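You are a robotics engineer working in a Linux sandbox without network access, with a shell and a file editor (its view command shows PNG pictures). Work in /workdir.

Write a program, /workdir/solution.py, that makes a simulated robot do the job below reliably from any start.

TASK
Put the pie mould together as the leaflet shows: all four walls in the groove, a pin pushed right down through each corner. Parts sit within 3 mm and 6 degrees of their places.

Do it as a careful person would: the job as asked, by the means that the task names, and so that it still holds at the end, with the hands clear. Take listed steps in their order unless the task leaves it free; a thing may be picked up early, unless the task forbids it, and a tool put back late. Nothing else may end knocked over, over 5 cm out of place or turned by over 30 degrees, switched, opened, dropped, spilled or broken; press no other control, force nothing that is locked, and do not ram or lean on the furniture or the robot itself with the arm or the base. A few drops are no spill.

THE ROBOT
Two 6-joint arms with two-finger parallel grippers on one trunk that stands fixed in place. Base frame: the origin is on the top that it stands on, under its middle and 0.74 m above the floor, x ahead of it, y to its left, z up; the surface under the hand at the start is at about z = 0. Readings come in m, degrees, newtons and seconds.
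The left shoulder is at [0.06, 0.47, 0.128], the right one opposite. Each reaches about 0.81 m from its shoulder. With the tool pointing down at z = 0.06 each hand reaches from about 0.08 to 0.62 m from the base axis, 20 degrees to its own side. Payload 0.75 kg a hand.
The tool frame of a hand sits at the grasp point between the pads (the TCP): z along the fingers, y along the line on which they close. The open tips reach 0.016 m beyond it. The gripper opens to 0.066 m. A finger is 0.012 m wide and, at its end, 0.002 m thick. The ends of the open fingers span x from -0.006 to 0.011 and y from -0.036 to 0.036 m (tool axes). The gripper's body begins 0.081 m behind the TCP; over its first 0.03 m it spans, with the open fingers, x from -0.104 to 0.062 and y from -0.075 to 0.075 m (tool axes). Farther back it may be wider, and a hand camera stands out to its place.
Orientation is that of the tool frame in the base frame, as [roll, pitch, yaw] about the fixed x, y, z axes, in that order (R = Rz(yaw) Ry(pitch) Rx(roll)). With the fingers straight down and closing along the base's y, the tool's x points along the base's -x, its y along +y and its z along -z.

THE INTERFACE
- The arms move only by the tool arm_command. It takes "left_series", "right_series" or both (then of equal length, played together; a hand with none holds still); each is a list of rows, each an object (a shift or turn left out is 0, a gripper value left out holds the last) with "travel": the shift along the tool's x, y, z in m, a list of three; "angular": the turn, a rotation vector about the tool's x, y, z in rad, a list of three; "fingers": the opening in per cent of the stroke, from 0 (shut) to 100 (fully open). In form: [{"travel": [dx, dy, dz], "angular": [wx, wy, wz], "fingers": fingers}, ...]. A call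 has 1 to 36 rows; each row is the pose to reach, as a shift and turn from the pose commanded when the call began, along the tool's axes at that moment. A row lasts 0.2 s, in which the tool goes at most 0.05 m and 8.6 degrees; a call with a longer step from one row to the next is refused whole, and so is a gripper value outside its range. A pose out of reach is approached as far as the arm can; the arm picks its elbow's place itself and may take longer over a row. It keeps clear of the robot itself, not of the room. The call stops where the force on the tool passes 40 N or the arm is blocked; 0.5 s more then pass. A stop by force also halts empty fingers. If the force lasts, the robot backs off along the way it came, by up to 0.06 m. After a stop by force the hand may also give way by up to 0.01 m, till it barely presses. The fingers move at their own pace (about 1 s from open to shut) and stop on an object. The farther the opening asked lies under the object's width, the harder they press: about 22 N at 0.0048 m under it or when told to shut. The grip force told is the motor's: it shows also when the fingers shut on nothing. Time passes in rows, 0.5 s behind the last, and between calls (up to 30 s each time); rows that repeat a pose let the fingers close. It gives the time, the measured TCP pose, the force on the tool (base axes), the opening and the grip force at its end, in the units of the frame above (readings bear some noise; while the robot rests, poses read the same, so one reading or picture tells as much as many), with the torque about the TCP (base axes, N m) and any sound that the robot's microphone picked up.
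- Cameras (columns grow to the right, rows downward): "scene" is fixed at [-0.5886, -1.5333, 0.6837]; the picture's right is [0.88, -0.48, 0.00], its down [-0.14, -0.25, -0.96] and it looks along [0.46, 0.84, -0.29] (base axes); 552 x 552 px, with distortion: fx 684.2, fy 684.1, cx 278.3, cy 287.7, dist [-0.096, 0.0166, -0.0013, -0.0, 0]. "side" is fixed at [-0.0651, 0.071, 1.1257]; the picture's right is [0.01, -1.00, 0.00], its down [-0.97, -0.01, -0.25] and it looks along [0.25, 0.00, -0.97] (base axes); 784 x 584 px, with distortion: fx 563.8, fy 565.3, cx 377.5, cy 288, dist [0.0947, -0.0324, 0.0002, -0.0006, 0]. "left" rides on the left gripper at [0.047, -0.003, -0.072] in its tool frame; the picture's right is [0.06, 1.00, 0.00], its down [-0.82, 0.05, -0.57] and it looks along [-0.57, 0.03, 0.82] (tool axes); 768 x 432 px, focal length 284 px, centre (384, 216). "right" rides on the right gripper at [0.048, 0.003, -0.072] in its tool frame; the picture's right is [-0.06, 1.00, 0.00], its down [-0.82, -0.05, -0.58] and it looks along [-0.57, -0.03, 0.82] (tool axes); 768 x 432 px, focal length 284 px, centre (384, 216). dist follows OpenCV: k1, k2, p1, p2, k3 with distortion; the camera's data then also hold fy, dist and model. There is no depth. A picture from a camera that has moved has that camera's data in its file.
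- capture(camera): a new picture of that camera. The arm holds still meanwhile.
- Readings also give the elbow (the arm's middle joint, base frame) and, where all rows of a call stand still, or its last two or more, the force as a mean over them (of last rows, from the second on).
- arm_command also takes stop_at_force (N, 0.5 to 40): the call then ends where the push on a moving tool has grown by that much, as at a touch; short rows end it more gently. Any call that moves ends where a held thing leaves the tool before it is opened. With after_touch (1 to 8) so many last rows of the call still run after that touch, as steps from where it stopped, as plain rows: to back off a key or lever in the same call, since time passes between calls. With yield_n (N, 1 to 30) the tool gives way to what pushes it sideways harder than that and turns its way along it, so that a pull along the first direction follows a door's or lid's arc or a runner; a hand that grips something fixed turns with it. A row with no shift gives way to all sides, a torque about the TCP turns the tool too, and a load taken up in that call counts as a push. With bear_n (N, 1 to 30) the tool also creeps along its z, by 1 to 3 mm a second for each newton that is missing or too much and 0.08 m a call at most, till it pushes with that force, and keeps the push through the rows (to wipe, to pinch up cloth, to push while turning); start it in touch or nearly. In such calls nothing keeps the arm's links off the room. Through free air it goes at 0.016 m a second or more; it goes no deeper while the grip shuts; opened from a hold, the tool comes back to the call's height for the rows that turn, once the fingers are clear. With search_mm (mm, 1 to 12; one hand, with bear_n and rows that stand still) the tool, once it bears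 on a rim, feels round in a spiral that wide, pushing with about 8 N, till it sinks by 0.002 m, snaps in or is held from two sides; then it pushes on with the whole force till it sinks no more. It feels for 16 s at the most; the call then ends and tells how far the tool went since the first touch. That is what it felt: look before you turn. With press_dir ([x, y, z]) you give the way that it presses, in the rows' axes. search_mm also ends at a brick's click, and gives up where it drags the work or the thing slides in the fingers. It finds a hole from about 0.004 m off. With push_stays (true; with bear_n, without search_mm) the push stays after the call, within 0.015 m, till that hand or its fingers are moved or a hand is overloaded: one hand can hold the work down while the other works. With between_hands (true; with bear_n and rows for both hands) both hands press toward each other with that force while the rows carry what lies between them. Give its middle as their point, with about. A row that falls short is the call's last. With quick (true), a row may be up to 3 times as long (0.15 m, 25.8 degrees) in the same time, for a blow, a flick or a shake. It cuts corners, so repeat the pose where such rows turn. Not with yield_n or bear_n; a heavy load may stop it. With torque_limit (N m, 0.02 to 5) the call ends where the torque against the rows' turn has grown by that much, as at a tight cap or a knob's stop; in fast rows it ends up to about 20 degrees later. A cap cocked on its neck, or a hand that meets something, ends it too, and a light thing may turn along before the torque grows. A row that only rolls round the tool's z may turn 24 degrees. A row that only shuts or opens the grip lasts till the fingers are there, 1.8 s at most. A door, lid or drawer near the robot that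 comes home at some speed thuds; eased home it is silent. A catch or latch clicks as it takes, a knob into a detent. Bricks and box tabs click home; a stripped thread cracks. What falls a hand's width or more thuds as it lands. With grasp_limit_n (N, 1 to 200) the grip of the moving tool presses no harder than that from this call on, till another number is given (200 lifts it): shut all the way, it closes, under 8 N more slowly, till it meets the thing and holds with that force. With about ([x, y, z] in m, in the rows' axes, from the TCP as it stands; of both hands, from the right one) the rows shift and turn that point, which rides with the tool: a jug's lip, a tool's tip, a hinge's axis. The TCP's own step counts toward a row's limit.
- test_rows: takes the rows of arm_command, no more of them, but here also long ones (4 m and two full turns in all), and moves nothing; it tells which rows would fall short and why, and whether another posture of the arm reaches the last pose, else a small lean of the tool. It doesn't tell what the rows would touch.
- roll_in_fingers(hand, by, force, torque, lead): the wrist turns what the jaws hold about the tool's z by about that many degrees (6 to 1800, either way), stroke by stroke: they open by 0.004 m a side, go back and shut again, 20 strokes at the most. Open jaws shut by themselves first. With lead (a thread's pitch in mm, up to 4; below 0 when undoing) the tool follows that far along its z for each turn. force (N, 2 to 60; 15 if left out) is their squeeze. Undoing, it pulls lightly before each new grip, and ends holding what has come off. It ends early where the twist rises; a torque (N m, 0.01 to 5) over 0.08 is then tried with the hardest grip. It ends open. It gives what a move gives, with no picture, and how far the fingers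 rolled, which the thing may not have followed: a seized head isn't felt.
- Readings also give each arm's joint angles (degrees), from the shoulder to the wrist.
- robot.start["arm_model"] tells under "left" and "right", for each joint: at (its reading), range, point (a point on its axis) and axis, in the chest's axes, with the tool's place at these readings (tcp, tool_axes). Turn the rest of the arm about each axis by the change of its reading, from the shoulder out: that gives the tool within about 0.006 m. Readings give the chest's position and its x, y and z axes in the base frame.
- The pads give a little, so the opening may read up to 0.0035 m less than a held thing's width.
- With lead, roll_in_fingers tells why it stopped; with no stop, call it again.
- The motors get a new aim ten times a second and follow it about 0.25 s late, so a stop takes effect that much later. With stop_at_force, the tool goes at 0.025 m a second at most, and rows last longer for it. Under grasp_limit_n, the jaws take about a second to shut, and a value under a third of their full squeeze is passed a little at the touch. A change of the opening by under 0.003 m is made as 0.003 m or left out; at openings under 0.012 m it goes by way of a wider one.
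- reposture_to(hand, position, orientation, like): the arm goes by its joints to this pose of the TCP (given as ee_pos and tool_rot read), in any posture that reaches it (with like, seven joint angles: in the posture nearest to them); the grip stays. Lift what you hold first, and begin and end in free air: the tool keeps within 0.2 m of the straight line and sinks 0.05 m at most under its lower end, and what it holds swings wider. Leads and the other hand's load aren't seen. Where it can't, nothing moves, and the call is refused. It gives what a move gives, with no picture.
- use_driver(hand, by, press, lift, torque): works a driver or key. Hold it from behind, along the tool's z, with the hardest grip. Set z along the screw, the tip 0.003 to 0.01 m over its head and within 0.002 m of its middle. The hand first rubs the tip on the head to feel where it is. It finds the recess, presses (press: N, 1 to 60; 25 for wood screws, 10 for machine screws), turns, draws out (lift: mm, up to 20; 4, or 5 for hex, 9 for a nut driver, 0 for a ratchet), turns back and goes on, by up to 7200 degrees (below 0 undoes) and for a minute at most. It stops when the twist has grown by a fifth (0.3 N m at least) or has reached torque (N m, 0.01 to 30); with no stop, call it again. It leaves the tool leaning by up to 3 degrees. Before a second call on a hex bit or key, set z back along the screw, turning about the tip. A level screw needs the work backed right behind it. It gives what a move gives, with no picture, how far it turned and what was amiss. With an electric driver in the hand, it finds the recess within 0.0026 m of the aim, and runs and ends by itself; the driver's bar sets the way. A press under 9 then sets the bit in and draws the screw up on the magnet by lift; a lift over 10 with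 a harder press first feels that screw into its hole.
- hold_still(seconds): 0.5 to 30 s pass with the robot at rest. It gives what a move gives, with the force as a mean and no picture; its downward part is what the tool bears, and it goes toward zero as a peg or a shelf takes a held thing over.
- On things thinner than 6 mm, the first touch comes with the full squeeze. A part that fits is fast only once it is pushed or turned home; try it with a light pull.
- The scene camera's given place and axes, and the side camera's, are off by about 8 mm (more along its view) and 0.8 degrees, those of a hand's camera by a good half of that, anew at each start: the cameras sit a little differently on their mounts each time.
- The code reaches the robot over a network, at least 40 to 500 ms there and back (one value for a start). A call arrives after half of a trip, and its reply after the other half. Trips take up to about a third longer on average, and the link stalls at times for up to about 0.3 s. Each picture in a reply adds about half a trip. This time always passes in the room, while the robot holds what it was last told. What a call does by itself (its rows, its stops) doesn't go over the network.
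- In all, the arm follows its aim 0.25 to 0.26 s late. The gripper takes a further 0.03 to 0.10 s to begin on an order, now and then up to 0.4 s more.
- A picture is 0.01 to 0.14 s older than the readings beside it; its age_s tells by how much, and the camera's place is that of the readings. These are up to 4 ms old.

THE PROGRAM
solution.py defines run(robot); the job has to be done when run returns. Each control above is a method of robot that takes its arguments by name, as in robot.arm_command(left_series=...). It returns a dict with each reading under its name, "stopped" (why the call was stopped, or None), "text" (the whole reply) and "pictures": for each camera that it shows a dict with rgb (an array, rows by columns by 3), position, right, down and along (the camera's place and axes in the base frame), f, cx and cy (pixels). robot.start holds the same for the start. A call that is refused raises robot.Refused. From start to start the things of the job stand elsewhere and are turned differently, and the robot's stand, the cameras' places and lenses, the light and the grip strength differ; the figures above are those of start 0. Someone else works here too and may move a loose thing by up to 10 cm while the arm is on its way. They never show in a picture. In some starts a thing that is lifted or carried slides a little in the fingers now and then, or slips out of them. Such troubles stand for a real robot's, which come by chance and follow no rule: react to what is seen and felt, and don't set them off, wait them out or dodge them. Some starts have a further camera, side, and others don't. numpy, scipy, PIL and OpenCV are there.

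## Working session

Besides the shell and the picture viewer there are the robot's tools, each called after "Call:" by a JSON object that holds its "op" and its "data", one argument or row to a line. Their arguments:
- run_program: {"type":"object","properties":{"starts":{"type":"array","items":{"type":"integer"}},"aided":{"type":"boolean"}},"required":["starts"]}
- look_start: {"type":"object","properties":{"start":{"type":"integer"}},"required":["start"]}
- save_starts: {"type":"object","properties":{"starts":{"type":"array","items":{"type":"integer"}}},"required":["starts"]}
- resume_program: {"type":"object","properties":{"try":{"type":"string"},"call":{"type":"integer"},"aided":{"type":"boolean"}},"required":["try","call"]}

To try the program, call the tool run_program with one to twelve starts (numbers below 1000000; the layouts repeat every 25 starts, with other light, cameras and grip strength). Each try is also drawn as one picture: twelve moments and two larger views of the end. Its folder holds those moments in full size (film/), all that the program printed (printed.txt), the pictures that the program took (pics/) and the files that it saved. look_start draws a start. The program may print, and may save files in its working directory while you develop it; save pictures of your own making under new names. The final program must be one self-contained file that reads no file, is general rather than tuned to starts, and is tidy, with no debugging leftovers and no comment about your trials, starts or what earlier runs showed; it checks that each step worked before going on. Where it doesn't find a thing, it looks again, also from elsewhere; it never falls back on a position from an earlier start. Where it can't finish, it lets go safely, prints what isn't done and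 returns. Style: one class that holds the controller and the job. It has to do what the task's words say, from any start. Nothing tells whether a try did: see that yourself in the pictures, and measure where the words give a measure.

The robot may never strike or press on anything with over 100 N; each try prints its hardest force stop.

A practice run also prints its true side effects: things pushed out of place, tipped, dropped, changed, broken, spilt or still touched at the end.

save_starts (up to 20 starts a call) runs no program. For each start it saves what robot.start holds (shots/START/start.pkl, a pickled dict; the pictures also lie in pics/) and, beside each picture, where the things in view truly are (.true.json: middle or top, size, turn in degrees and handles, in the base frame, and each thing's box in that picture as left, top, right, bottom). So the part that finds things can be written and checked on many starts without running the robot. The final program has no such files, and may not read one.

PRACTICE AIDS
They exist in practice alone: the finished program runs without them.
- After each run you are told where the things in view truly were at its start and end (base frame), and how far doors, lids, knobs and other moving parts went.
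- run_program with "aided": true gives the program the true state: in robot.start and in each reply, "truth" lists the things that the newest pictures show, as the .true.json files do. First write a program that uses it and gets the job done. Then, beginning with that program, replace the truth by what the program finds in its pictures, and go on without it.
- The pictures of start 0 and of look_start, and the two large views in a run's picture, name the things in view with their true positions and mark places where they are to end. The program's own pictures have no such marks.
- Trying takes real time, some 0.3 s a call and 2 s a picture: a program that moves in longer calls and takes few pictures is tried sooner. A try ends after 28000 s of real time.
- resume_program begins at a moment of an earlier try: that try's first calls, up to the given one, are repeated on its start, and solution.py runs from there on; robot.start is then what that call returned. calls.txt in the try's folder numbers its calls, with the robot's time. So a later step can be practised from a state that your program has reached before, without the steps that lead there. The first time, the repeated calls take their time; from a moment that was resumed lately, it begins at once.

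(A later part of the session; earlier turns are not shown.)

```bash
cd /workdir && cat src/f_plan.py src/g_find.py
```

```text
    # ------------------------------------------------------------ planning

    def obstacles(self, without=()):
        loads = [arm.load for arm in self.arms.values()]
        return ROBOT_PARTS + [(self.pose(name) @ SHAPES[thing.model].lean, SHAPES[thing.model].bounds, 0.0)
                              for name, thing in self.things.items()
                              if thing.model not in (None, 'fingers', 'mouth', *LYING) and name not in loads and name not in without]

    def balls(self, hand):
        """The balls of a gripper and of the lower edge of what it holds."""
        arm = self.arms[hand]
        balls = hand_balls(arm.opening)
        if arm.load:
            (low, _, _), (high, _, _) = SHAPES[self.things[arm.load].model].bounds
            points = carry(self.between(hand, arm.load), np.outer(np.linspace(low, high, 9), X))
            balls = np.vstack([balls, np.c_[points, np.full(len(points), 0.025)]])
        return balls

    def travel(self, hand, goal, opening=None):
        """Swing to a pose, over or round whatever is in the way."""
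        start, end = backward(hand, self.pose(hand)), backward(hand, goal)
        length = max(norm(self.pose(hand)[:3, 3] - goal[:3, 3]) / 0.022, np.abs(end - start).max() / (6 * DEG))
        shares = np.sin(np.linspace(0, math.pi / 2, int(length * 1.3) + 4)[1:]) ** 2
        plain = np.array([forward(hand, start + share * (end - start)) for share in shares])
        arch = np.sin(shares * math.pi)[:, None] ** 0.6
        inward = (SHOULDERS[hand] - plain[:, :3, 3]) * (1, 1, 0)
        ways = [(lift, pull) for lift in (0, 0.02, 0.04, 0.07, 0.11) for pull in (0, 0.15, 0.3)]
        routes = np.array([plain] * len(ways))
        for route, (lift, pull) in zip(routes, ways):
            route[:, :3, 3] += arch * (lift * Z + pull * inward)
        costs = (crowding(routes, self.balls(hand), self.obstacles()) + strain(hand, routes)).sum(1) + np.dot(ways, (10, 3))
        return self.follow(hand, [self.joints_for(hand, pose) for pose in routes[costs.argmin()]], opening)

    def park(self, hand):
        """Bring a hand back to its own side, clear of the other's work."""
        if self.miss(hand, RESTS[hand]) > 0.06:
            self.travel(hand, RESTS[hand])

    def awkwardness(self, hand, places, kind, obstacles, hover=None):
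        """For places of a part, the cost of holding it there and above: axes for the tilt and the side are added."""
        holds = np.array([[side @ pointing_down(kind.grasp, 0, tilt) for side in (frame(), HALF_TURN)] for tilt in TILTS])
        low = places[..., None, None, :, :] @ holds
        high, balls = frame((hover or kind.hover) * Z) @ low, hand_balls(kind.opening)
        costs = strain(hand, high) + crowding(low, balls, obstacles) + crowding(high, balls, obstacles)
        return costs + TILTS[:, None] * 0.6, holds

    def choose_grasp(self, hand, part, seat):
        """The tool's pose on a part that suits both where the part is and where it goes."""
        kind, obstacles = KINDS[self.things[part].model], self.obstacles([part])
        here, holds = self.awkwardness(hand, self.pose(part), kind, obstacles, 0.105)
        there, _ = self.awkwardness(hand, self.pose('base') @ seat, kind, obstacles)
        costs = here + there.min(1, keepdims=True)
        return holds[np.unravel_index(costs.argmin(), costs.shape)]

    def site_costs(self, sites):
        """How hard it would be to build the mould with its base at each of these poses."""
        obstacles, costs = self.obstacles(self.family('base')), 0
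        for model, kind in KINDS.items():
            seated, _ = self.awkwardness(self.hands[model], sites[:, None] @ np.array(kind.seats), kind, obstacles)
            costs = costs + seated.min((2, 3)).max(1)
        for hand in filter(self.stands_in, HANDS):
            costs = costs + 3 * self.seat_costs(hand, sites)[0].min(1)
        return costs

    def stands_in(self, hand):
        """Whether a hand holds a part that is the other hand's work, and whose store it cannot reach."""
        load = self.arms[hand].load
        return bool(load) and self.hands[self.things[load].model] != hand

    def seat_costs(self, hand, sites):
        """For poses of the base, how hard it is for a hand to bring what it holds to each empty seat; and those seats."""
        model, obstacles = self.things[self.arms[hand].load].model, self.obstacles(self.family('base'))
        seats = [seat for other, seat in self.vacancies() if other == model]
        return self.awkwardness(hand, sites[:, None] @ np.array(seats), KINDS[model], obstacles)[0].min((2, 3)), seats

    def choose_pinch(self, model):
        """The hand and its pose on a lying part that are the least awkward."""
        def cost(option):
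            hand, low = option[0], self.pose(model) @ option[1]
            poses = np.array([low, frame(0.06 * Z) @ low])
            return (strain(hand, poses) + crowding(poses, hand_balls(LYING[model].opening), self.obstacles())).sum()

        return min(itertools.product(HANDS, LYING[model].pinches), key=cost)

    def plan_meeting(self, giver):
        """Where to hold out a pinched part, leaning toward the other hand, and that hand's usual grasp on it."""
        part, side, obstacles = self.arms[giver].load, SIDES[giver], self.obstacles()
        pinch, lean = self.between(part, giver), turn(X * side * 42 * DEG) @ turn(Z * (1 + side) * math.pi / 2)
        places = np.array([frame((x, side * 0.03, 0.17), lean) for x in np.arange(0.14, 0.25, 0.02)])
        holds = np.array([way @ pointing_down(self.kind(part).grasp) for way in (frame(), HALF_TURN)])
        given, taken, balls = places @ pinch, places[:, None] @ holds, hand_balls(0.05)
        costs = (strain(giver, given) + crowding(given, balls, obstacles))[:, None] - 10 * norm((holds - pinch)[:, :3, 3], axis=1)
        costs = costs + strain(OTHER[giver], taken) + crowding(taken, balls, obstacles) + 3 * np.abs(places[:, :1, 3] - 0.2)
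        place, hold = np.unravel_index(costs.argmin(), costs.shape)
        return given[place], holds[hold]

    def family(self, name):
        return [name] + [other for other, thing in self.things.items() if thing.parent == name and thing.model in KINDS]

    def plan_slide(self):
        """The hand, its pose on the base's lip and the base's way to a better site; None if it lies well enough."""
        start, obstacles = self.pose('base'), self.obstacles(self.family('base'))
        best, plan = self.site_costs(start[None])[0] - 0.5, None
        if best < 0.5:
            return None
        x, y, yaw = start[0, 3], start[1, 3], yaw_of(start)
        moves = np.array([(to_x - x, to_y - y, swing) for to_x in np.arange(0.1, max(x, 0.2) + 0.01, 0.015)
                          for to_y in np.arange(-0.09, 0.091, 0.015) for swing in np.radians(np.arange(-90, 91, 10))])
        sites = np.array([level(x + dx, y + dy, 0, yaw + swing) for dx, dy, swing in moves])
        rim = oblong(106, 51, 7, 0, step=20)[:, :3]
        rim = np.c_[np.vstack([rim, np.array([(a * 106, b * 51, 7) for a in (1, -1) for b in (1, -1)]) * MM]), np.full(len(rim) + 4, 0.016)]
        costs = self.site_costs(sites) + 3 * crowding(sites, rim, obstacles) + 3 * norm(moves[:, :2], axis=1) + 0.3 * np.abs(moves[:, 2])
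        shares, allowed = np.linspace(0, 1, 37), crowding(start, rim, obstacles)
        lips = np.array([side @ pointing_down((0, -0.0435, 0.021), facing) for side in (frame(), HALF_TURN) for facing in (0, math.pi)])
        for index in np.argsort(costs)[:60]:
            dx, dy, swing = moves[index]
            for bow, timing in [(bow, timing) for bow in (0, 0.03, 0.06) for timing in (1, 0.5, 2)]:
                way = np.array([level(x + s * dx + bow * math.sin(s * math.pi), y + s * dy, 0, yaw + swing * s ** timing) for s in shares])
                cost = costs[index] + 3 * max(crowding(way, rim, obstacles).max() - allowed, 0) + 3 * bow
                for hand in [hand for hand in HANDS if cost < best and not self.arms[hand].load]:
                    held = way[:, None] @ lips
                    effort = (strain(hand, frame(0.03 * Z) @ held) + crowding(held, hand_balls(0.01), obstacles)).max(0)
                    if cost + 0.5 * effort.min() < best:
                        best, plan = cost + 0.5 * effort.min(), (hand, lips[effort.argmin()], way)
        return plan

    # ------------------------------------------------------------ finding things

    def stock(self, station):
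        """The walls that are fitted together with a rack; parts in other stations may lean, and are measured apart."""
        return self.family(station)[1:] if station.endswith('rack') else []

    def contents(self, station):
        """The shapes that make up a station, with their poses in it; a store not seen before is taken to be full."""
        if station in self.things:
            return [(self.things[name].model, self.between(station, name)) for name in self.family(station)]
        return [(station, frame())] + [(model, slot) for model, kind in KINDS.items() if kind.store == station for slot in kind.slots]

    def search(self, view, station, known, xs, ys, yaws=np.radians(np.arange(0, 180, 7.5))):
        """The best fit of a station to a view, anywhere on a grid that the known stations leave free; or None."""
        camera, slope = self.pose(view.camera), self.sensitivity(view.camera, None)
        others = [(model, self.between(view.camera, name) @ within) for name in known for model, within in self.contents(name)]
        others += [(self.things[arm.load].model, self.between(view.camera, arm.load)) for arm in self.arms.values() if arm.load]
        tilt = math.sqrt(np.trace(slope[3:5] @ self.cover @ slope[3:5].T) / 2) / DEG
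        cells, results = np.array([(x, y, 0) for x in xs for y in ys]), []
        for name in known:
            cells = cells[(np.abs(carry(inv(self.pose(name)), cells)) > SHAPES[name].bounds[1] + 0.02).any(1)]
        for place, colour in likely_places(view, camera, station, cells, yaws, 4):
            if colour > 0.35:
                ray = inv(place)[:3] @ camera[:, 3]
                height = np.r_[0, 0, 1, place[1, 3], -place[0, 3], 0] @ slope
                depth = np.r_[ray / ray[2], 0, 0, 0] * math.sqrt(height @ self.cover @ height)
                cover = np.diag(spread((10, 10, 0.5), (tilt, tilt, 5)) ** 2) + np.outer(depth, depth)
                result = fit(view, inv(camera) @ place, self.contents(station), others, cover)
                seen = camera @ result.pose
                foot = camera[:3, 3] + (seen - camera)[:3, 3] * camera[2, 3] / (camera - seen)[2, 3]
                result.place, result.merit = level(*foot[:2], 0, yaw_of(seen)), colour + result.match
                results += [result] if result.match > 0.33 and result.seen > 40 else []
        return max(results, key=lambda result: result.merit, default=None)

    def put_on_table(self, station, place):
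        """Enter a station at a place, the same way round as before, or for the first time with all its parts."""
        if station in self.things:
            place = max((place, place @ HALF_TURN), key=lambda pose: np.trace(pose[:2, :2].T @ self.pose(station)[:2, :2]))
        parts = [] if station in self.things else self.contents(station)[1:]
        self.attach(station, None, place, STATION_ERROR, station)
        for number, (model, slot) in enumerate(parts):
            part = f'{model} {number + 1}'
            self.attach(part, station, slot, KINDS[model].play, model)
            self.things[part].slot = slot

    def views(self):
        """Views of the table: from the side camera, where there is one, and then from ever more lookouts of the hands."""
        for number, (hand, lookout) in enumerate(LOOKOUTS * 2):
            if number % 4 == 0 and 'side' in self.robot.start['pictures']:
                yield self.look('side')
            self.park(OTHER[hand])
            self.travel(hand, lookout, None if self.arms[hand].load else STROKE)
            yield self.look(hand)

    def find(self, stations, cameras=()):
        """Look until these stations are found and these cameras have been used; be less choosy with each view."""
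        missing, unused, best = list(stations), {camera + ' camera' for camera in cameras}, {}
        for hand in HANDS:
            self.park(hand)
        for count, view in enumerate(self.views()):
            known = [name for name in STATIONS if name in self.things and name not in missing]
            for name in known:
                self.observe(view, name, self.stock(name), 0.45)
            found = {name: self.search(view, name, known, np.arange(-0.1, 0.44, 0.01), np.arange(-0.5, 0.5, 0.01)) for name in missing}
            for name in sorted(filter(found.get, found), key=lambda name: -found[name].merit):
                place, least = found[name].place, max(1.3 - 0.05 * count, 0.88)
                if name in self.things and norm((self.pose(name) - place)[:2, 3]) < 0.012:
                    least -= 0.3
                if found[name].merit > least and all(norm((self.pose(other) - place)[:2, 3]) > 0.07 for other in known):
                    self.put_on_table(name, place)
                    if self.observe(view, name, self.stock(name)).good:
                        missing.remove(name)
                        known.append(name)
            leaflet = self.search(view, 'leaflet', [], np.arange(0.3, 0.6, 0.01), np.arange(-0.35, 0.35, 0.01),
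                                  np.radians(np.arange(-130, -49, 4))) if cameras else None
            if leaflet and leaflet.merit > best.get('leaflet', 0.9):
                best['leaflet'] = leaflet.merit
                self.attach('leaflet', None, leaflet.place, np.zeros(6), 'leaflet')
            unused.discard(view.camera)
            if not missing and not unused:
                return
        raise RuntimeError('not found: ' + ', '.join(missing))

    def locate(self, view, station):
        """Observe a station on arriving over it. It may have been moved meanwhile: then find it anew and start over."""
        before, group = self.pose(station), self.stock(station)
        steps = np.arange(-0.12, 0.125, 0.008)
        found = self.search(view, station, [name for name in STATIONS if name != station], before[0, 3] + steps, before[1, 3] + steps)
        rival = found.match - 0.08 if found and found.merit > 1.15 and norm((found.place - before)[:2, 3]) > 0.015 else 0
        result = self.observe(view, station, group, max(0.28, rival), [] if station == 'base' else [(frame(), SHOVE)])
        if result.good or result.seen < 12 and not rival:
            return
        if found and found.merit > 1.1:
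            self.put_on_table(station, found.place)
            if self.observe(view, station, group).good:
                if norm((self.pose(station) - before)[:2, 3]) < 0.015:
                    return
                raise RuntimeError(f'the {station} has been moved')
        self.mislaid.add(station)
        raise RuntimeError(f'the {station} is not where it was')

    def spot_fallen(self, view, model):
        """Enter a lying part where it best fits the edges of a view that known things leave unexplained; tell whether it does."""
        for station in STATIONS:
            self.observe(view, station, self.stock(station), 0.45)
        camera, best = self.pose(view.camera), (0.8 if model == 'lying pin' else 1.15, None)
        scene = [(self.things[name].model, self.between(view.camera, name)) for station in STATIONS for name in self.family(station)]
        for uv in samples_of(view, frame(), scene, []).uv:
            cv2.circle(view.blocked, uv.astype(int).tolist(), 2, 1, -1)
        view.maps = None
        for place, score in likely_falls(view, camera, model, scene):
            ray = inv(place)[:3] @ camera[:, 3]
            depth = np.r_[ray / ray[2], 0, 0, 0] * 0.015
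            cover = np.diag(spread((4, 4, 0.5), (8, 8, 4)) ** 2) + np.outer(depth, depth)
            result = fit(view, inv(camera) @ place, [(model, frame())], [], cover)
            if score + result.match > best[0] and result.seen > 0.2 * SHAPES[model].edges[:, 10].sum():
                best = score + result.match, camera @ result.pose
        self.attach(model, None, NOWHERE if best[1] is None else best[1], spread((12, 12, 10), 7), model)
        return best[1] is not None

    def find_fallen(self, model):
        """Look the table over for a lying part, and make sure of it from close by; tell the hand above it and its pinch."""
        turns = [(level(0, 0, 0, quarter * math.pi / 2), np.zeros(6)) for quarter in (1, 2, 3)]
        for view in itertools.islice(self.views(), 12):
            for attempt in range(3 if self.spot_fallen(view, model) else 0):
                hand, pinch = self.choose_pinch(model)
                goal = frame(0.13 * Z) @ self.pose(model) @ pinch
                if attempt and self.miss(hand, goal) < 0.04:
                    return hand, pinch
                self.park(OTHER[hand])
                self.travel(hand, goal, LYING[model].opening)
                if not self.observe(self.look(hand), model, least=0.45, mishaps=turns).good:
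                    break
        raise RuntimeError(f'no {model} is to be seen')
```

```bash
cd /workdir && cat src/e_core.py; cat tools/inject.json | head -c 600; cat tools/inj.py
```

```text
# ---------------------------------------------------------------- the controller and the job

HANDS = ('left', 'right')
OTHER = {'left': 'right', 'right': 'left'}
STATIONS = ('base', 'wide rack', 'pin block', 'narrow rack')
STROKE, HELD_WIDTH = 0.066, (0.0012, 0.006)
JOINT_ERROR = np.radians([1.5, 1.5, 2, 2.5, 2.5, 2.5])
POSTURE_ERROR = spread(1.3, 0.7)
STATION_ERROR = spread((25, 25, 0.1), (0.05, 0.05, 5))
NUDGE, SHOVE = spread((2, 2, 0), (0, 0, 1.2)), spread((12, 12, 0), (0, 0, 4))
SLIDE = spread((1.8, 0.2, 6), (0.3, 4, 0.3))
PERCH = spread((2, 0, 0.5), (0, 0.3, 0))
LENGTHWISE = spread((15, 0, 0), 0)
FREE_LEAN = spread((1.2, 0.3, 0.15), (3.5, 0.15, 0.2))
STIR, TIPPED = 2.8 * MM, 2.6 * DEG
GROOVE_DEPTH, MOUTH_HEIGHT = (BASE_TOP - GROOVE_FLOOR) * MM, (GROOVE_FLOOR + WALL_HEIGHT - BLOCK_FLOOR) * MM

# For each kind of part: its store with its slots, its seats in the base (a wall's y points out of the mould), its play in a
# slot and half its length; the point that is gripped, the rise that frees the fingers of it, their opening round it, the
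# depth of its slot, and the height at which it is carried in over its seat.
KINDS = {
    'short wall': SimpleNamespace(
        store='narrow rack', slots=[level(0, s * RACK_SLOT * MM, RACK_TOP * MM) for s in (1, -1)],
        seats=[level(s * CORNER_X * MM, 0, GROOVE_FLOOR * MM, -s * math.pi / 2) for s in (1, -1)],
        play=spread((1.5, 0.5, 0.2), (1.5, 0.2, 1)), half=0.0305,
        grasp=(0, 0, 0.058), clear=0.05, opening=0.034, rim=0.0165, hover=0.05),
    'long wall': SimpleNamespace(
        store='wide rack', slots=[level(0, s * RACK_SLOT * MM, RACK_TOP * MM) for s in (1, -1)],
        seats=[level(0, s * CORNER_Y * MM, GROOVE_FLOOR * MM, (1 - s) * math.pi / 2) for s in (1, -1)],
        play=spread((1.5, 0.5, 0.2), (1.5, 0.2, 0.5)), half=0.0855,
        grasp=(-0.05, 0, 0.058), clear=0.05, opening=0.034, rim=0.0165, hover=0.092),
    'pin': SimpleNamespace(
        store='pin block', slots=[level(x * MM, 0, BLOCK_FLOOR * MM) for x in BLOCK_HOLES],
        seats=[level(a * CORNER_X * MM, b * CORNER_Y * MM, BLOCK_FLOOR * MM) for a, b in ((1, 1), (-1, -1), (1, -1), (-1, 1))],
        play=spread((1, 1, 0.2), (2, 2, 5)),
        grasp=(-0.0045, 0, 0.099), clear=0.035, opening=0.025, rim=0.03, hover=0.092)}

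# For each kind of part lying on its side: its upright frame, the tool's poses that pinch it by a knuckle's ends or by the
# shaft, its width there and the fingers' opening round it.
LYING = {'lying ' + model: SimpleNamespace(
    upright=frame(-WALL_HEIGHT / 2 * MM * Y, turn(-X * math.pi / 2)), width=(high - low) * MM, opening=0.052,
    pinches=[pointing_down(np.array([s * (half - 1), (low + high - WALL_HEIGHT) / 2, 10.5]) * MM, (1 + s) * math.pi / 2) for s in (1, -1)])
    for model, (half, low, high) in (('short wall', SHORT_KNUCKLES), ('long wall', LONG_KNUCKLES))}
LYING['lying pin'] = SimpleNamespace(upright=frame(-(PIN_EYE + EYE_RADIUS) / 2 * MM * Y, turn(-X * math.pi / 2)), width=0.0035,
                                     opening=0.022, pinches=[pointing_down((0, -0.005, 0.0095), math.pi / 2)])
PATIENCE, NOWHERE = 22, frame(-Z)
TILTS = np.radians([0, 10, 20])

SIDES = {'left': 1, 'right': -1}
RESTS = {hand: pointing_down((0.28, side * 0.47, 0.3)) for hand, side in SIDES.items()}
LOOKOUTS = [(hand, pointing_down((x, side * y, z), -side * yaw * DEG))
            for x, y, z, yaw in ((0.15, 0.33, 0.34, 80), (0.26, 0.48, 0.3, 100), (0.17, 0.17, 0.32, 75), (0.24, 0.28, 0.33, 25),
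                                 (0.13, 0.3, 0.3, 125))
            for hand, side in SIDES.items()]


class MouldJob:
    """Keeps one joint estimate of the arms' errors and of all things' poses, and builds the mould with it."""

    def __init__(self, robot):
        self.robot = robot
        self.things, self.mean, self.cover = {}, np.zeros(0), np.zeros((0, 0))
        self.arms, self.hands, self.seated, self.mislaid, self.redone = {}, {}, {}, set(), []
        self.backdrops = itertools.cycle(((0.45, 0.7), (0.6, 1.0), (0.35, 0.9), (0.7, 0.6)))
        for hand in HANDS:
            arm = self.arms[hand] = SimpleNamespace(load=None, opening=STROKE, tries=0)
            self.read(hand, robot.start)
            arm.aim, arm.leads = arm.q, np.outer((-1, 1), friction_band(hand, arm.q))
            self.attach(hand + ' joints', None, frame(), JOINT_ERROR)
            self.attach(hand, hand + ' joints', frame(), POSTURE_ERROR)
            self.attach(hand + ' fingers', hand, frame(), np.zeros(6))

    # ------------------------------------------------------------ the estimate

    def attach(self, name, parent, within, sigma, model=None, pivot=None):
        """Say that a thing lies at a pose within its parent, give or take a motion about the pivot."""
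        if name not in self.things:
            self.things[name] = SimpleNamespace(at=np.arange(6) + len(self.mean), model=model, haunts=None, misses=0)
            self.mean, self.cover = np.pad(self.mean, (0, 6)), np.pad(self.cover, (0, 6))
        thing = self.things[name]
        thing.parent, thing.before = parent, within if pivot is None else pivot
        thing.after = inv(thing.before) @ within
        self.mean[thing.at] = self.cover[thing.at] = self.cover[:, thing.at] = 0
        self.doubt(name, sigma)

    def doubt(self, name, sigma):
        at = self.things[name].at
        self.cover[at, at] += sigma ** 2

    def pose(self, name, state=None):
        if name is None:
            return frame()
        state, thing = self.mean if state is None else state, self.things[name]
        if name.endswith(' joints'):
            hand = name.split()[0]
            return forward(hand, self.arms[hand].q + state[thing.at])
        return self.pose(thing.parent, state) @ thing.before @ motion(state[thing.at]) @ thing.after

    def between(self, origin, name, state=None):
        return inv(self.pose(origin, state)) @ self.pose(name, state)

    def lineage(self, name):
        return [] if name is None else [name] + self.lineage(self.things[name].parent)

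    def sensitivity(self, origin, name):
        """How the pose of a thing, seen from another, changes with the state."""
        back, slope = inv(self.between(origin, name)), np.zeros((6, len(self.mean)))
        for link in set(self.lineage(origin)) ^ set(self.lineage(name)):
            for index in self.things[link].at:
                state = self.mean.copy()
                state[index] += 1e-4
                slope[:, index] = six_of(back @ self.between(origin, name, state)) / 1e-4
        return slope

    def observe(self, view, name, group=(), least=0.33, mishaps=()):
        """Fit a thing, with a group of things that go with it, to a view; take the result in if it matches well.

        A mishap is a motion of the thing with a doubt about it, which is taken in if it explains the view clearly better."""
        pose, slope, at = self.between(view.camera, name), self.sensitivity(view.camera, name), self.things[name].at
        members = [(self.things[member].model, self.between(name, member)) for member in (name, *group)]
        others = [(thing.model, self.between(view.camera, other)) for other, thing in self.things.items()
                  if thing.model and other != name and other not in group and name not in LYING]
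        expected = slope @ self.cover @ slope.T + np.diag(spread(0.1, 0.04) ** 2)
        result = fit(view, pose, members, others, expected)
        for shift, sigma in mishaps:
            rival = fit(view, pose @ shift, members, others, expected + (slope[:, at] * sigma ** 2) @ slope[:, at].T)
            if rival.score > result.score + 3.5 and rival.match >= least:
                self.things[name].after = self.things[name].after @ shift
                self.doubt(name, sigma)
                return self.observe(view, name, group, least)
        result.good = result.match >= least and result.seen >= 8
        if result.good:
            gain = self.cover @ slope.T @ inv(expected)
            for _ in range(3):
                self.mean += gain @ six_of(inv(self.between(view.camera, name)) @ result.pose)
            self.cover -= gain @ (expected - result.cover) @ gain.T
        return result

    # ------------------------------------------------------------ the cameras

    def look(self, camera):
        view = make_view(self.robot.capture(camera=camera)['pictures'][camera])
        view.camera = camera + ' camera'
        if view.camera not in self.things:
            if camera in HANDS:
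                mount = inv(forward(camera, self.arms[camera].q)) @ view.pose
                self.attach(view.camera, camera, mount, spread((4, 4, 9), 0.5))
            else:
                self.attach(view.camera, None, view.pose, spread((6, 6, 12), 0.8))
        return view

    def calibrate(self, hand):
        """Find how the camera sits on the hand from the outline of the open fingers, against one background or another."""
        for lookout in [RESTS[hand]] + [pose for whose, pose in LOOKOUTS if whose == hand]:
            self.park(OTHER[hand])
            self.travel(hand, lookout, STROKE)
            view = self.look(hand)
            view.blocked[:] = 0
            self.things[hand + ' fingers'].model = 'fingers'
            if self.observe(view, hand + ' fingers', least=0.5).good:
                return
        raise RuntimeError(f'the {hand} camera does not show the fingers')

    # ------------------------------------------------------------ moving

    def read(self, hand, reply):
        arm = self.arms[hand]
        rotation = Rotation.from_euler('xyz', reply[hand + '_tool_rot'], degrees=True).as_matrix()
        arm.q = backward(hand, frame(reply[hand + '_ee_pos'], rotation))
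        arm.width, arm.force = reply[hand + '_width'], np.array(reply[hand + '_force'])

    def command(self, hand, aims, opening=None):
        """Send rows of joint aims, and let the hand's own error fade with the way that it went."""
        arm, rows = self.arms[hand], []
        back, before = inv(forward(hand, arm.aim)), arm.q
        arm.opening = arm.opening if opening is None else opening
        for aim in aims:
            step = six_of(back @ forward(hand, aim)).tolist()
            rows.append({'travel': step[:3], 'angular': step[3:], 'fingers': min(100.0, 100 * arm.opening / STROKE)})
        reply = self.robot.arm_command(**{hand + '_series': rows})
        self.read(hand, reply)
        halted = reply['stopped'] or 'out of reach' in reply['text']
        arm.aim = arm.q + arm.leads.mean(0) if halted else aims[-1]
        kept, at = math.exp(-norm(arm.q - before) / 0.8), self.things[hand].at
        self.mean[at] *= kept
        self.cover[at] *= kept
        self.cover[:, at] *= kept
        self.doubt(hand, POSTURE_ERROR * math.sqrt(1 - kept ** 2) + spread(0.05, 0.03))
        if arm.load and arm.width < HELD_WIDTH[0]:
            raise RuntimeError(f'{arm.load} has slipped out of the fingers')
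        if reply['stopped']:
            raise RuntimeError(f'the {hand} arm was stopped: {reply["stopped"]}')
        return not halted

    def joints_for(self, hand, pose):
        """The joint readings at which the tool truly has a pose."""
        own = motion(self.mean[self.things[hand].at])
        return backward(hand, pose @ inv(own)) - self.mean[self.things[hand + ' joints'].at]

    def follow(self, hand, path, opening=None, free=True):
        """Go through joint readings, leading each joint by its friction. In free air, learn the leads from the miss."""
        arm, aims, joints = self.arms[hand], [self.arms[hand].aim], np.arange(6)
        anchor, lead, way = arm.q, arm.aim - arm.q, np.zeros(6, int)
        widening = friction_band(hand, path[-1]) - friction_band(hand, arm.q)
        arm.leads = arm.leads + np.outer((-1, 1), widening)
        moved, far = np.zeros(6, bool), np.abs(path[-1] - arm.q) > 1.5 * DEG
        for q in path:
            going = np.abs(q - anchor) > 0.06 * DEG
            way, anchor, moved = np.where(going, q > anchor, way), np.where(going, q, anchor), moved | going
            lead = np.where(going, arm.leads[way, joints], lead)
            aims.extend(rows_between(hand, aims[-1], q + lead))
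        calls = np.array_split(aims[1:], math.ceil((len(aims) - 1) / 36))
        if not all(self.command(hand, rows, opening) for rows in calls):
            return False
        if free and np.abs(arm.q - path[-1]).max() > 3 * DEG:
            arm.aim = arm.q + arm.leads.mean(0)
        elif free:
            band = friction_band(hand, arm.q)
            arm.leads[way, joints] = np.where(moved, arm.aim - arm.q, arm.leads[way, joints])
            middle = arm.leads[way, joints] - (2 * way - 1) * band
            arm.leads = np.where(far, middle + np.outer((-1, 1), band), arm.leads)
            drift = arm.leads.mean(0) - np.clip(arm.leads.mean(0), -2 * DEG, 2 * DEG)
            arm.aim, arm.leads = arm.aim - drift, arm.leads - drift
        return True

    def line(self, hand, goal, pace=0.02):
        """Joint readings along a straight line of the tool, at most pace apart."""
        start = self.pose(hand)
        shift, swing = goal[:3, 3] - start[:3, 3], turn_vector(goal[:3, :3] @ start[:3, :3].T)
        return [self.joints_for(hand, frame(start[:3, 3] + share * shift, turn(share * swing) @ start[:3, :3]))
                for share in eased(max(norm(shift) / pace, norm(swing) / (6 * DEG)))]

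    def miss(self, hand, goal):
        """How far the tool is from a goal: its shift, and 50 mm for each radian."""
        error = inv(goal) @ self.pose(hand)
        return norm(error[:3, 3]) + 0.05 * norm(turn_vector(error[:3, :3]))

    def settle(self, hand, goal, pace):
        """Go straight to a pose in free air, and correct till the readings put the tool there."""
        for _ in range(5):
            if not self.follow(hand, self.line(hand, goal, pace)) or self.miss(hand, goal) < 2.5 * MM:
                break

    def wrist_steps(self, hand, point):
        """The wrist's joint steps (columns) that shift a point of the tool frame along x and y, and turn the tool about z."""
        q, now = self.arms[hand].q, self.pose(hand)
        moved = [now @ inv(forward(hand, q)) @ forward(hand, q + step) for step in np.eye(6)[3:] * 1e-4]
        return np.vstack([np.zeros((3, 3)), inv(np.array([plan_error(pose, now, point) for pose in moved]).T / 1e-4)])

    def dipped(self, hand, point, height):
        """The joint readings and the tool's pose once the shoulder alone has brought a point of the tool frame to a height."""
        q, now = self.arms[hand].q, self.pose(hand)
        place = carry(now, point)
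        lowered = q + np.eye(6)[1] * (place[2] - height) / norm((place - SHOULDERS[hand])[:2])
        return lowered, now @ inv(forward(hand, q)) @ forward(hand, lowered)

    def trim(self, hand, goal, point, dip=False):
        """Bring a point of the tool frame over its place at a goal, or where a dip takes it there, by the wrist alone."""
        for tolerance in np.linspace(0.45, 1.6, 14) * MM:
            error = plan_error(self.dipped(hand, point, carry(goal, point)[2])[1] if dip else self.pose(hand), goal, point)
            if norm(error) < tolerance:
                break
            change = self.wrist_steps(hand, point) @ -error
            if np.abs(change).max() > 8 * DEG:
                raise RuntimeError(f'the {hand} hand does not reach its place')
            self.follow(hand, [self.arms[hand].q + share * change for share in eased(0)])

    def grip(self, hand, opening, rows=4):
        self.command(hand, [self.arms[hand].aim] * rows, opening)
{"170": ["drop short wall 1", "drop long wall 2", "drop pin 3"], "171": ["drop short wall 2", "drop long wall 2", "drop pin 4"], "172": ["drop short wall 1", "drop long wall 1", "drop pin 1"], "173": ["drop short wall 2", "drop long wall 1", "drop pin 2"], "174": ["drop short wall 1", "drop long wall 2", "drop pin 3"], "175": ["drop short wall 2", "drop long wall 2", "drop pin 4"], "176": ["drop short wall 1", "drop long wall 1", "drop pin 1"], "177": ["drop short wall 2", "drop long wall 1", "drop pin 2"], "178": ["drop short wall 1", "drop long wall 2", "drop pin 3"], "179": ["drop short walfrom xl5 import *
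PLAN=json.load(open('/workdir/tools/inject.json'))
class Inj(Dev):
    def __init__(s,robot):
        Dev.__init__(s,robot); s.todo=list(PLAN.get(os.getcwd().split('start')[-1],[]))
        if s.due('noside'): s.robot.start=dict(s.robot.start,pictures={k:v for k,v in s.robot.start['pictures'].items() if k!='side'})
    def due(s,k):
        if k in s.todo: s.todo.remove(k); s.log('INJECT',k); return True
    def fumble(s,hand):
        A=s.arms[hand]; load,A.load=A.load,None
        s.grip(hand,.02); s.rise(hand,.05); s.grip(hand,0); A.load=load; s.grip(hand,0)
    def lower(s,hand,*a,**k):
        Dev.lower(s,hand,*a,**k)
        if s.step in('seat_wall','seat_pin') and s.due('fumble '+s.arms[hand].load): s.fumble(hand)
    def check_pin(s,hand,pin):
        Dev.check_pin(s,hand,pin)
        if s.due('redo '+pin): del s.seated[pin]; s.lose(pin); raise RuntimeError('injected')
    def install(s,model,seat):
        if s.hands and 'quit' in s.todo:
            h=s.hands[model]
            if not s.arms[h].load: s.fetch(h,model+' 2',seat)
            raise RuntimeError('quit')
        Dev.install(s,model,seat)
    def put_back(s,hand):
        if s.arms[hand].load and s.due('noput'): raise RuntimeError('noput')
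        Dev.put_back(s,hand)
    def seat_pin(s,hand,pin,seat):
        if s.due('back '+pin): s.put_back(hand); return
        s.drop(hand,pin,seat); Dev.seat_pin(s,hand,pin,seat)
    def drop(s,hand,part,seat):
        if not s.due('drop '+part): return
        k=s.kind(part); rnd=np.random.default_rng(s.robot.calls); s.face(hand,s.pose('base')@frame(.03*Z)@seat)
        a,b=s.pose(hand),s.goal_for(hand,frame(k.hover*Z)@s.pose('base')@seat); u=rnd.uniform(.15,.85)
        s.park(OTHER[hand]); s.travel(hand,forward(hand,backward(hand,a)*(1-u)+backward(hand,b)*u))
        A=s.arms[hand]; A.load=None; s.grip(hand,.02); s.rise(hand,.03); s.grip(hand,0); A.load=part
        s.log('FALLEN',[t for t in s.truth('') if t[3]>10]); s.grip(hand,0)
    def seat_wall(s,hand,wall,seat):
        s.drop(hand,wall,seat); Dev.seat_wall(s,hand,wall,seat)
```

```bash
cd /workdir && cat src/c_vision.py | sed -n 1,283p
```

```text
# ---------------------------------------------------------------- fitting shapes to pictures

EDGE_TRUST = 1.5


def make_view(picture):
    """A picture made ready for measuring: undistorted, with a plane for yellowness, the dark arms and fingers masked."""
    rgb, f = np.ascontiguousarray(picture['rgb'][..., :3], np.uint8), picture['f']
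    focal, centre = np.array([f, picture.get('fy', f)]), np.array([picture['cx'], picture['cy']]) - 0.5
    if picture.get('dist') is not None:
        matrix = np.array([[focal[0], 0, centre[0]], [0, focal[1], centre[1]], [0, 0, 1]])
        rgb = cv2.undistort(rgb, matrix, np.array(picture['dist'], float))
    image = cv2.GaussianBlur(rgb.astype(np.float32), (0, 0), 0.6)
    peak = image.max(2)
    dark = (peak < 0.33 * np.percentile(peak, 80)).astype(np.uint8)
    _, patch, sizes, _ = cv2.connectedComponentsWithStats(cv2.morphologyEx(dark, cv2.MORPH_OPEN, np.ones((13, 13), np.uint8)))
    bulk = ((sizes[patch, cv2.CC_STAT_AREA] > 2500) & (patch > 0)).astype(np.uint8)
    dark &= cv2.dilate(bulk, np.ones((21, 21), np.uint8))
    image = np.dstack([image, 70 * np.log((image[..., 1] + 14) / (image[..., 2] + 14))])
    dark &= 1 - cv2.dilate((image[..., 3] > 95).astype(np.uint8), np.ones((11, 11), np.uint8))
    axes = Rotation.from_matrix(np.array([picture['right'], picture['down'], picture['along']], float).T).as_matrix()
    return SimpleNamespace(image=image, focal=focal, centre=centre, pose=frame(picture['position'], axes), maps=None,
                           blocked=cv2.dilate(dark, np.ones((5, 5), np.uint8)))


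def pixels(view, points):
    return points[..., :2] / np.maximum(points[..., 2:], 1e-3) * view.focal + view.centre


def sample(image, uv):
    uv = uv.astype(np.float32)
    return cv2.remap(image, uv[..., 0], uv[..., 1], cv2.INTER_LINEAR, borderMode=cv2.BORDER_REPLICATE)


def in_sight(view, uv, margin=3):
    height, width = view.blocked.shape
    inside = ((uv > margin) & (uv < (width - 1 - margin, height - 1 - margin))).all(-1)
    at = np.clip(np.rint(uv), 0, (width - 1, height - 1)).astype(int)
    return inside & (view.blocked[at[..., 1], at[..., 0]] == 0)


def hidden(points, scene):
    """Which points (camera frame) lie behind a box of the scene, a list of (name, pose in the camera frame)."""
    result = np.zeros(len(points), bool)
    for name, pose in scene:
        boxes, back = SHAPES[name].boxes, inv(pose)
        way = points @ back[:3, :3].T + 1e-12
        reach = (boxes[None] - back[:3, 3]) / way[:, None, None]
        enter, leave = reach.min(2).max(2), reach.max(2).min(2)
        result |= ((enter < leave) & (leave > 0) & (enter < 1 - 0.7 * MM / norm(points, axis=1)[:, None])).any(1)
    return result


def samples_of(view, pose, members, others):
    """The unhidden edge samples of members, a list of (name, pose within pose), and how they move with pose."""
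    placed = [(name, pose @ within) for name, within in members]
    rows = []
    for name, at in placed:
        row = outline(SHAPES[name], inv(at)[:3, 3])
        rows.append(np.c_[carry(at, row[:, :3]), row[:, 3:6] @ at[:3, :3].T, row[:, 6:9] @ at[:3, :3].T, row[:, 9:]])
    rows = np.vstack(rows)
    rows = rows[(rows[:, 2] > 0.02) & (np.abs(pixels(view, rows[:, :3]) - view.centre) < view.centre + 40).all(1)]
    rows = rows[~hidden(rows[:, :3], placed + others)]
    points = rows[:, :3]
    lens = (np.eye(3)[:2] - (points[:, :2] / points[:, 2:])[..., None] * Z) * view.focal[:, None] / points[:, 2:, None]
    along, inward = np.einsum('nkc,nc->nk', lens, rows[:, 3:6]), np.einsum('nkc,nc->nk', lens, rows[:, 6:9])
    length = norm(along, axis=1) + 1e-9
    normal = along[:, ::-1] * (1, -1) / length[:, None]
    normal *= np.where((normal * inward).sum(1) < 0, -1, 1)[:, None]
    shift = lens @ pose[:3, :3]
    return SimpleNamespace(uv=pixels(view, points), normal=normal, kind=rows[:, 9].astype(int),
                           weight=rows[:, 10] * np.clip(length * MM, 0.1, 1.0),
                           slope=np.concatenate([shift, np.cross(carry(inv(pose), points)[:, None], shift)], 2))


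def contrast(step, kind):
    """How much a colour step across an edge (samples, places, planes) looks like that kind of edge."""
    signed = np.einsum('npc,nc->np', step, CHANNELS[np.minimum(kind, BRASS)])
    return np.where((kind == ANY)[:, None], norm(step[..., :3], axis=2) * 0.6, signed)


def find_edges(view, found, reach):
    """For each sample the offset along its normal to the likeliest edge, and that edge's clearness from 0 to 1."""
    if not len(found.uv):
        return np.zeros(0), np.zeros(0)
    places = np.arange(-reach - 1.5, reach + 1.51, 0.5)
    line = found.uv[:, None] + places[None, :, None] * found.normal[:, None]
    along = found.normal[:, None, ::-1] * (1, -1)
    profile = (sample(view.image, line - along) + sample(view.image, line) + sample(view.image, line + along)) / 3
    response, places = contrast(profile[:, 2:] - profile[:, :-2], found.kind), places[1:-1]
    before, middle, after = response[:, :-2], response[:, 1:-1], response[:, 2:]
    clear = np.where((middle >= before) & (middle > after) & in_sight(view, line[:, 2:-2]),
                     np.clip((middle - 2) / (np.abs(middle) + 6), 0, 1), 0)
    best = (clear * np.exp(-(places[1:-1] / reach) ** 2)).argmax(1)
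    a, b, c = (values[np.arange(len(best)), best] for values in (before, middle, after))
    offset = places[1:-1][best] + 0.5 * np.clip(0.5 * (a - c) / np.minimum(a - 2 * b + c, -1e-6), -0.5, 0.5)
    return offset, clear[np.arange(len(best)), best]


def edge_maps(view):
    """Half-size maps of how near each kind of edge lies, for 12 directions and three degrees of blur."""
    if view.maps is None:
        free = (1 - view.blocked).astype(np.float32)
        slopes = [[cv2.Sobel(view.image @ channel, -1, dx, 1 - dx, scale=1 / 8) * free for dx in (1, 0)]
                  for channel in CHANNELS]
        maps = np.array([[cv2.dilate(gx * math.cos(a) + gy * math.sin(a), np.ones((2, 2), np.uint8), anchor=(0, 0))[::2, ::2]
                          for a in np.arange(12) * math.pi / 6] for gx, gy in slopes])
        maps = np.clip((maps - 2) / (np.abs(maps) + 8), 0, 1)
        either = maps[:BRASS].max(0)
        maps = np.array([*maps, np.maximum(either, np.roll(either, 6, 0))])
        maps = (maps * 255).astype(np.uint8).reshape(60, *maps.shape[2:])
        view.maps = [np.array([np.maximum(cv2.blur(cv2.dilate(m, np.ones((size, size), np.uint8)), (size, size)),
                                          view.blocked[::2, ::2] * 70) for m in maps]) for size in (5, 3, 1)]
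    return view.maps


def edge_scores(maps, layer, uv):
    """From 0 to 1, how near an edge of each sample's kind and direction lies to its pixel."""
    limit = np.array(maps.shape[:0:-1]) - 1
    at = np.clip(np.rint(uv / 2 - 0.25), 0, limit).astype(np.int32)
    return np.where(((at > 0) & (at < limit)).all(-1), maps[layer, at[..., 1], at[..., 0]], 70) / 255


def rough_guesses(view, found, root, count):
    """The best few distinct motions, in units of the prior, from a random search over it."""
    random = np.random.default_rng(0)
    pick = random.random(len(found.uv)) * len(found.uv) < 260
    slope, weight = found.slope[pick] @ root, found.weight[pick]
    flat = slope.reshape(-1, 6)
    layer = found.kind[pick] * 12 + np.rint(np.arctan2(*found.normal[pick].T[::-1]) * 6 / math.pi).astype(int) % 12
    power, modes = np.linalg.eigh(flat.T @ flat / len(flat))
    swarm = random.normal(size=(5000, 6))
    swarm[0] = 0
    for blur, jitter in ((0, 4.0), (0, 2.5), (1, 1.5), (1, 1.0), (2, 0.0)):
        uv = found.uv[pick] + np.tensordot(swarm, slope, (1, 2))
        score = edge_scores(edge_maps(view)[blur], layer, uv) @ weight - 0.7 * (swarm ** 2).sum(1)
        swarm = swarm[np.argsort(-score)[:80]]
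        if jitter:
            step = np.minimum(jitter / np.sqrt(np.maximum(power, 1e-9)), 0.5)
            swarm = np.r_[swarm, np.repeat(swarm, 20, 0) + (random.normal(size=(1600, 6)) * step) @ modes.T * 0.7]
    chosen = []
    for guess in swarm:
        if len(chosen) < count and all(np.sqrt(np.mean((flat @ (guess - other)) ** 2)) > 1.5 for other in chosen):
            chosen.append(guess)
    return chosen


def polish(view, pose, members, others, root, x, reaches):
    """Robust least squares on the distances between sampled and seen edges."""
    for reach in reaches:
        found = samples_of(view, pose @ motion(root @ x), members, others)
        offset, clear = find_edges(view, found, reach)
        rows, step = np.einsum('nkp,nk->np', found.slope, found.normal) @ root, 0 * x
        for _ in range(6):
            trust = clear * found.weight / (1 + ((offset - rows @ step) / (0.3 * reach)) ** 2) * EDGE_TRUST / reach
            firmness = rows.T @ (rows * trust[:, None]) + np.eye(6)
            step = np.linalg.solve(firmness, rows.T @ (trust * offset) - x)
        x = x + step
    visible = found.weight * in_sight(view, found.uv)
    seen = visible.sum()
    match = (visible * clear * np.exp(-((offset - rows @ step) / 1.1) ** 2)).sum() / max(seen, 1e-6)
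    return SimpleNamespace(x=x, pose=pose @ motion(root @ x), cover=root @ inv(firmness) @ root.T, seen=seen, match=match,
                           score=(match - 0.25) * seen - 1.5 * x @ x)


def fit(view, pose, members, others, cover):
    """Where a rigid group lies that is expected at pose (camera frame), give or take a motion of covariance cover."""
    root = np.linalg.cholesky(cover + 1e-12 * np.eye(6))
    found = samples_of(view, pose, members, others)
    starts = [np.zeros(6)] + (rough_guesses(view, found, root, 3) if len(found.uv) else [])
    best = max((polish(view, pose, members, others, root, x, (4, 3, 2)) for x in starts), key=lambda result: result.score)
    return polish(view, pose, members, others, root, best.x, (2, 1.5, 1.5))


def pin_swing(view, pose):
    """The turn about its eye that takes a pin's point to where the shaft is seen to end; None if that is unclear.

    The shaft mirrors its surroundings, so it is told only by differing from the plain ground on both its sides."""
    def swing(angle):
        return frame(PIN_EYE * MM * Z) @ frame(rotation=turn(Y * angle)) @ frame(-PIN_EYE * MM * Z)

    point, collar = pixels(view, carry(pose, np.outer((PIN_POINT, PIN_SHAFT), Z) * MM))
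    along, steps = (point - collar) / norm(point - collar), np.arange(-28.0, 37.0)
    strip = sample(view.image, point + steps[:, None, None] * along + np.arange(-6, 7)[:, None] * along[::-1] * (1, -1))
    strip = cv2.blur(np.dstack([42 * np.log(strip[..., :3].mean(2) + 14), strip[..., 3]]), (1, 3))
    sides = np.array([strip[:, :2].mean(1), strip[:, -2:].mean(1)])[:, :, None]
    ridge = norm(strip[:, 4:9] - np.clip(strip[:, 4:9], sides.min(0), sides.max(0)), axis=2).mean(1)
    evidence = np.log(np.clip(ridge / 3.5, 1 / math.e, math.e)).cumsum()
    end = evidence.argmax()
    if evidence[end] - evidence[np.clip((end - 8, end + 8), 0, len(steps) - 1)].max() < 3.5:
        return None
    rate = (pixels(view, carry(pose @ swing(DEG), PIN_POINT * MM * Z)) - point) @ along / DEG
    return swing((steps[end] - 4.5) / rate)


def eye_turn(view, pose):
    """The turn about its shaft that makes a pin's eye, seen nearly edge on, cover best what is brass in the picture."""
    around, turns = circle(0 * Z, 1, ANY, count=48)[:, :3], np.radians(np.arange(-16, 17))
    core = np.r_[PIN_EYE * MM * Z + (EYE_RADIUS - 2) * around[:, [0, 2, 1]], (PIN_SHAFT + 1.5) * MM * Z + 3 * around[::4]]
    grid = pixels(view, carry(pose, core)).mean(0) + np.dstack(np.meshgrid(np.arange(-20, 20, 0.5), np.arange(-40, 40, 0.5)))
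    colours, scores = sample(view.image, grid), []
    brass = np.clip(np.maximum(*(plane - np.median(plane) for plane in (colours[..., 1] - colours[..., 2], colours[..., 3]))), 10, 60)
    for angle in turns:
        points = carry(pose @ level(0, 0, 0, angle), core)
        gaps = norm(grid[6:-6, 6:-6, None] - pixels(view, points), axis=3) - 2 * MM * view.focal[0] / points[:, 2]
        scores.append(cv2.matchTemplate(brass, np.clip(0.25 - gaps.min(2) / 2, 0, 1).astype(np.float32), cv2.TM_CCOEFF_NORMED).max())
    return turns[np.argmax(scores)]


def threaded(view, mouth):
    """Whether brass crosses the rim of a mouth on the hand's side only: a pin that stands in front of it crosses both."""
    rim = pixels(view, carry(mouth, circle(0 * Z, (KNUCKLE_RADIUS + MOUTH_RADIUS) / 2, ANY, count=48)[:, :3]))
    yellow = sample(view.image, rim[None])[0, :, 3]
    yellow = np.min([np.roll(yellow, step) for step in (-1, 0, 1)], 0) - np.median(yellow)
    upper = rim[:, 1] < rim[:, 1].mean()
    return yellow[upper].max() < min(19, yellow[~upper].max() - 6)


# ---------------------------------------------------------------- searching the table

def colour_map(view, wooden):
    """From -1 to 1: how much each pixel looks like wood (or else like steel or paper) rather than the red table."""
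    logs = np.log(cv2.blur(view.image, (3, 3))[..., :3] + 8)
    thing = np.clip((logs[..., 1] - logs[..., 0] + 0.5) / 0.12, -1, 1)
    warmth = logs[..., 0] - logs[..., 2]
    hue = np.clip((warmth - 0.3 if wooden else 0.44 - warmth) / 0.12, -1, 1)
    return np.minimum(thing, 0.45 + 0.55 * hue) * (1 - view.blocked)


def best_places(scores, cells, yaws, count, apart, period):
    """The level poses at the highest peaks of scores over yaws and cells, each with its score."""
    places = []
    for _ in range(count):
        i, j = np.unravel_index(scores.argmax(), scores.shape)
        places.append((level(*cells[j], yaws[i]), scores[i, j]))
        scores[np.ix_(np.abs(wrap(yaws - yaws[i], period)) < 25 * DEG, norm(cells - cells[j], axis=1) < apart)] = -1
    return places


def likely_places(view, camera, model, cells, yaws, count):
    """The level poses, best first with their scores, at which a shape's colour fills its outline and ends there."""
    (_, _, low), (half_x, half_y, high) = SHAPES[model].bounds
    z = max((low + high) / 2, high - 0.02)
    inside = np.array([(a * (half_x - 0.01), b * (half_y - 0.01), z) for a in np.linspace(-1, 1, 7) for b in (-1, -0.33, 0.33, 1)])
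    ring = oblong(half_x / MM + 16, half_y / MM + 16, z / MM, 0, step=(half_x + half_y) / MM / 7)[:, :3]
    points = carry(SHAPES[model].lean, np.vstack([inside, ring]))
    weights = np.r_[np.full(len(inside), 0.55 / len(inside)), np.full(len(ring), -0.45 / len(ring))]
    colours, back = colour_map(view, model not in ('base', 'leaflet')), inv(camera)
    centres, scores = carry(back, cells).astype(np.float32), []
    for yaw in yaws:
        uv = pixels(view, centres[:, None] + (points @ (back[:3, :3] @ turn(Z * yaw)).T).astype(np.float32)).astype(np.float32)
        scores.append(cv2.remap(colours, uv[..., 0], uv[..., 1], cv2.INTER_NEAREST) @ weights)
    return best_places(np.array(scores), cells, yaws, count, 0.03, math.pi)


def likely_falls(view, camera, model, scene):
    """The best few level poses, with their scores, at which a lying part follows edges and has only table or known things round it."""
    known, steel, back, shape = np.zeros_like(view.blocked), colour_map(view, False), inv(camera), SHAPES[model]
    for name, pose in scene:
        corners = carry(pose, list(itertools.product(*SHAPES[name].bounds.T)))
        if corners[:, 2].min() > 0.03:
            cv2.fillConvexPoly(known, cv2.convexHull(pixels(view, corners).astype(np.int32)), 1)
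    strange = np.maximum(steel, colour_map(view, True)).clip(0) * (1 - cv2.dilate(known, np.ones((7, 7), np.uint8)))
    yellow = np.clip(view.image[..., 3] + 50, 0, 255).astype(np.uint8)
    own = cv2.dilate(cv2.subtract(yellow, cv2.medianBlur(yellow, 15)), np.ones((7, 7), np.uint8)) > 12 if model == 'lying pin' else steel > 0
    cells = np.array([(x, y, 0.012) for x in np.arange(-0.1, 0.6, 0.006) for y in np.arange(-0.62, 0.62, 0.006)])
    uv = pixels(view, carry(back, cells))
    cells = cells[in_sight(view, uv) & (sample(own.astype(np.uint8), uv[None])[0] > 0)]
    if not len(cells):
        return []
    maps, rows, (half_x, half_y, _) = edge_maps(view)[0], shape.edges[::len(shape.edges) // 50], shape.bounds[1] / MM
    inside = oblong(half_x * 0.6, half_y * 0.6, 0, 0, step=(half_x + half_y) / 7)[:, :3]
    ring = oblong(half_x + 14, half_y + 14, 0, 0, step=(half_x + half_y) / 6)[:, :3]
    centres, yaws, scores = carry(back, cells)[:, None], np.radians(np.arange(0, 360, 7.5)), []
    for yaw in yaws:
        uv, ahead, within, around = (pixels(view, centres + points @ (back[:3, :3] @ turn(Z * yaw)).T)
                                     for points in (rows[:, :3], rows[:, :3] + 1e-5 * np.cross(Z, rows[:, 6:9]), inside, ring))
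        layer = rows[:, 9].astype(int) * 12 + np.rint(np.arctan2((ahead - uv)[..., 0], (uv - ahead)[..., 1]) * 6 / math.pi).astype(int) % 12
        plain = (np.minimum(sample(steel, within), 0.5).mean(1) - 0.5) * (model != 'lying pin')
        scores.append(edge_scores(maps, layer, uv) @ rows[:, 10] / rows[:, 10].sum() + 0.5 * (plain - sample(strange, around).mean(1)))
    return best_places(np.array(scores), cells, yaws, 6, 0.015, 2 * math.pi)
```

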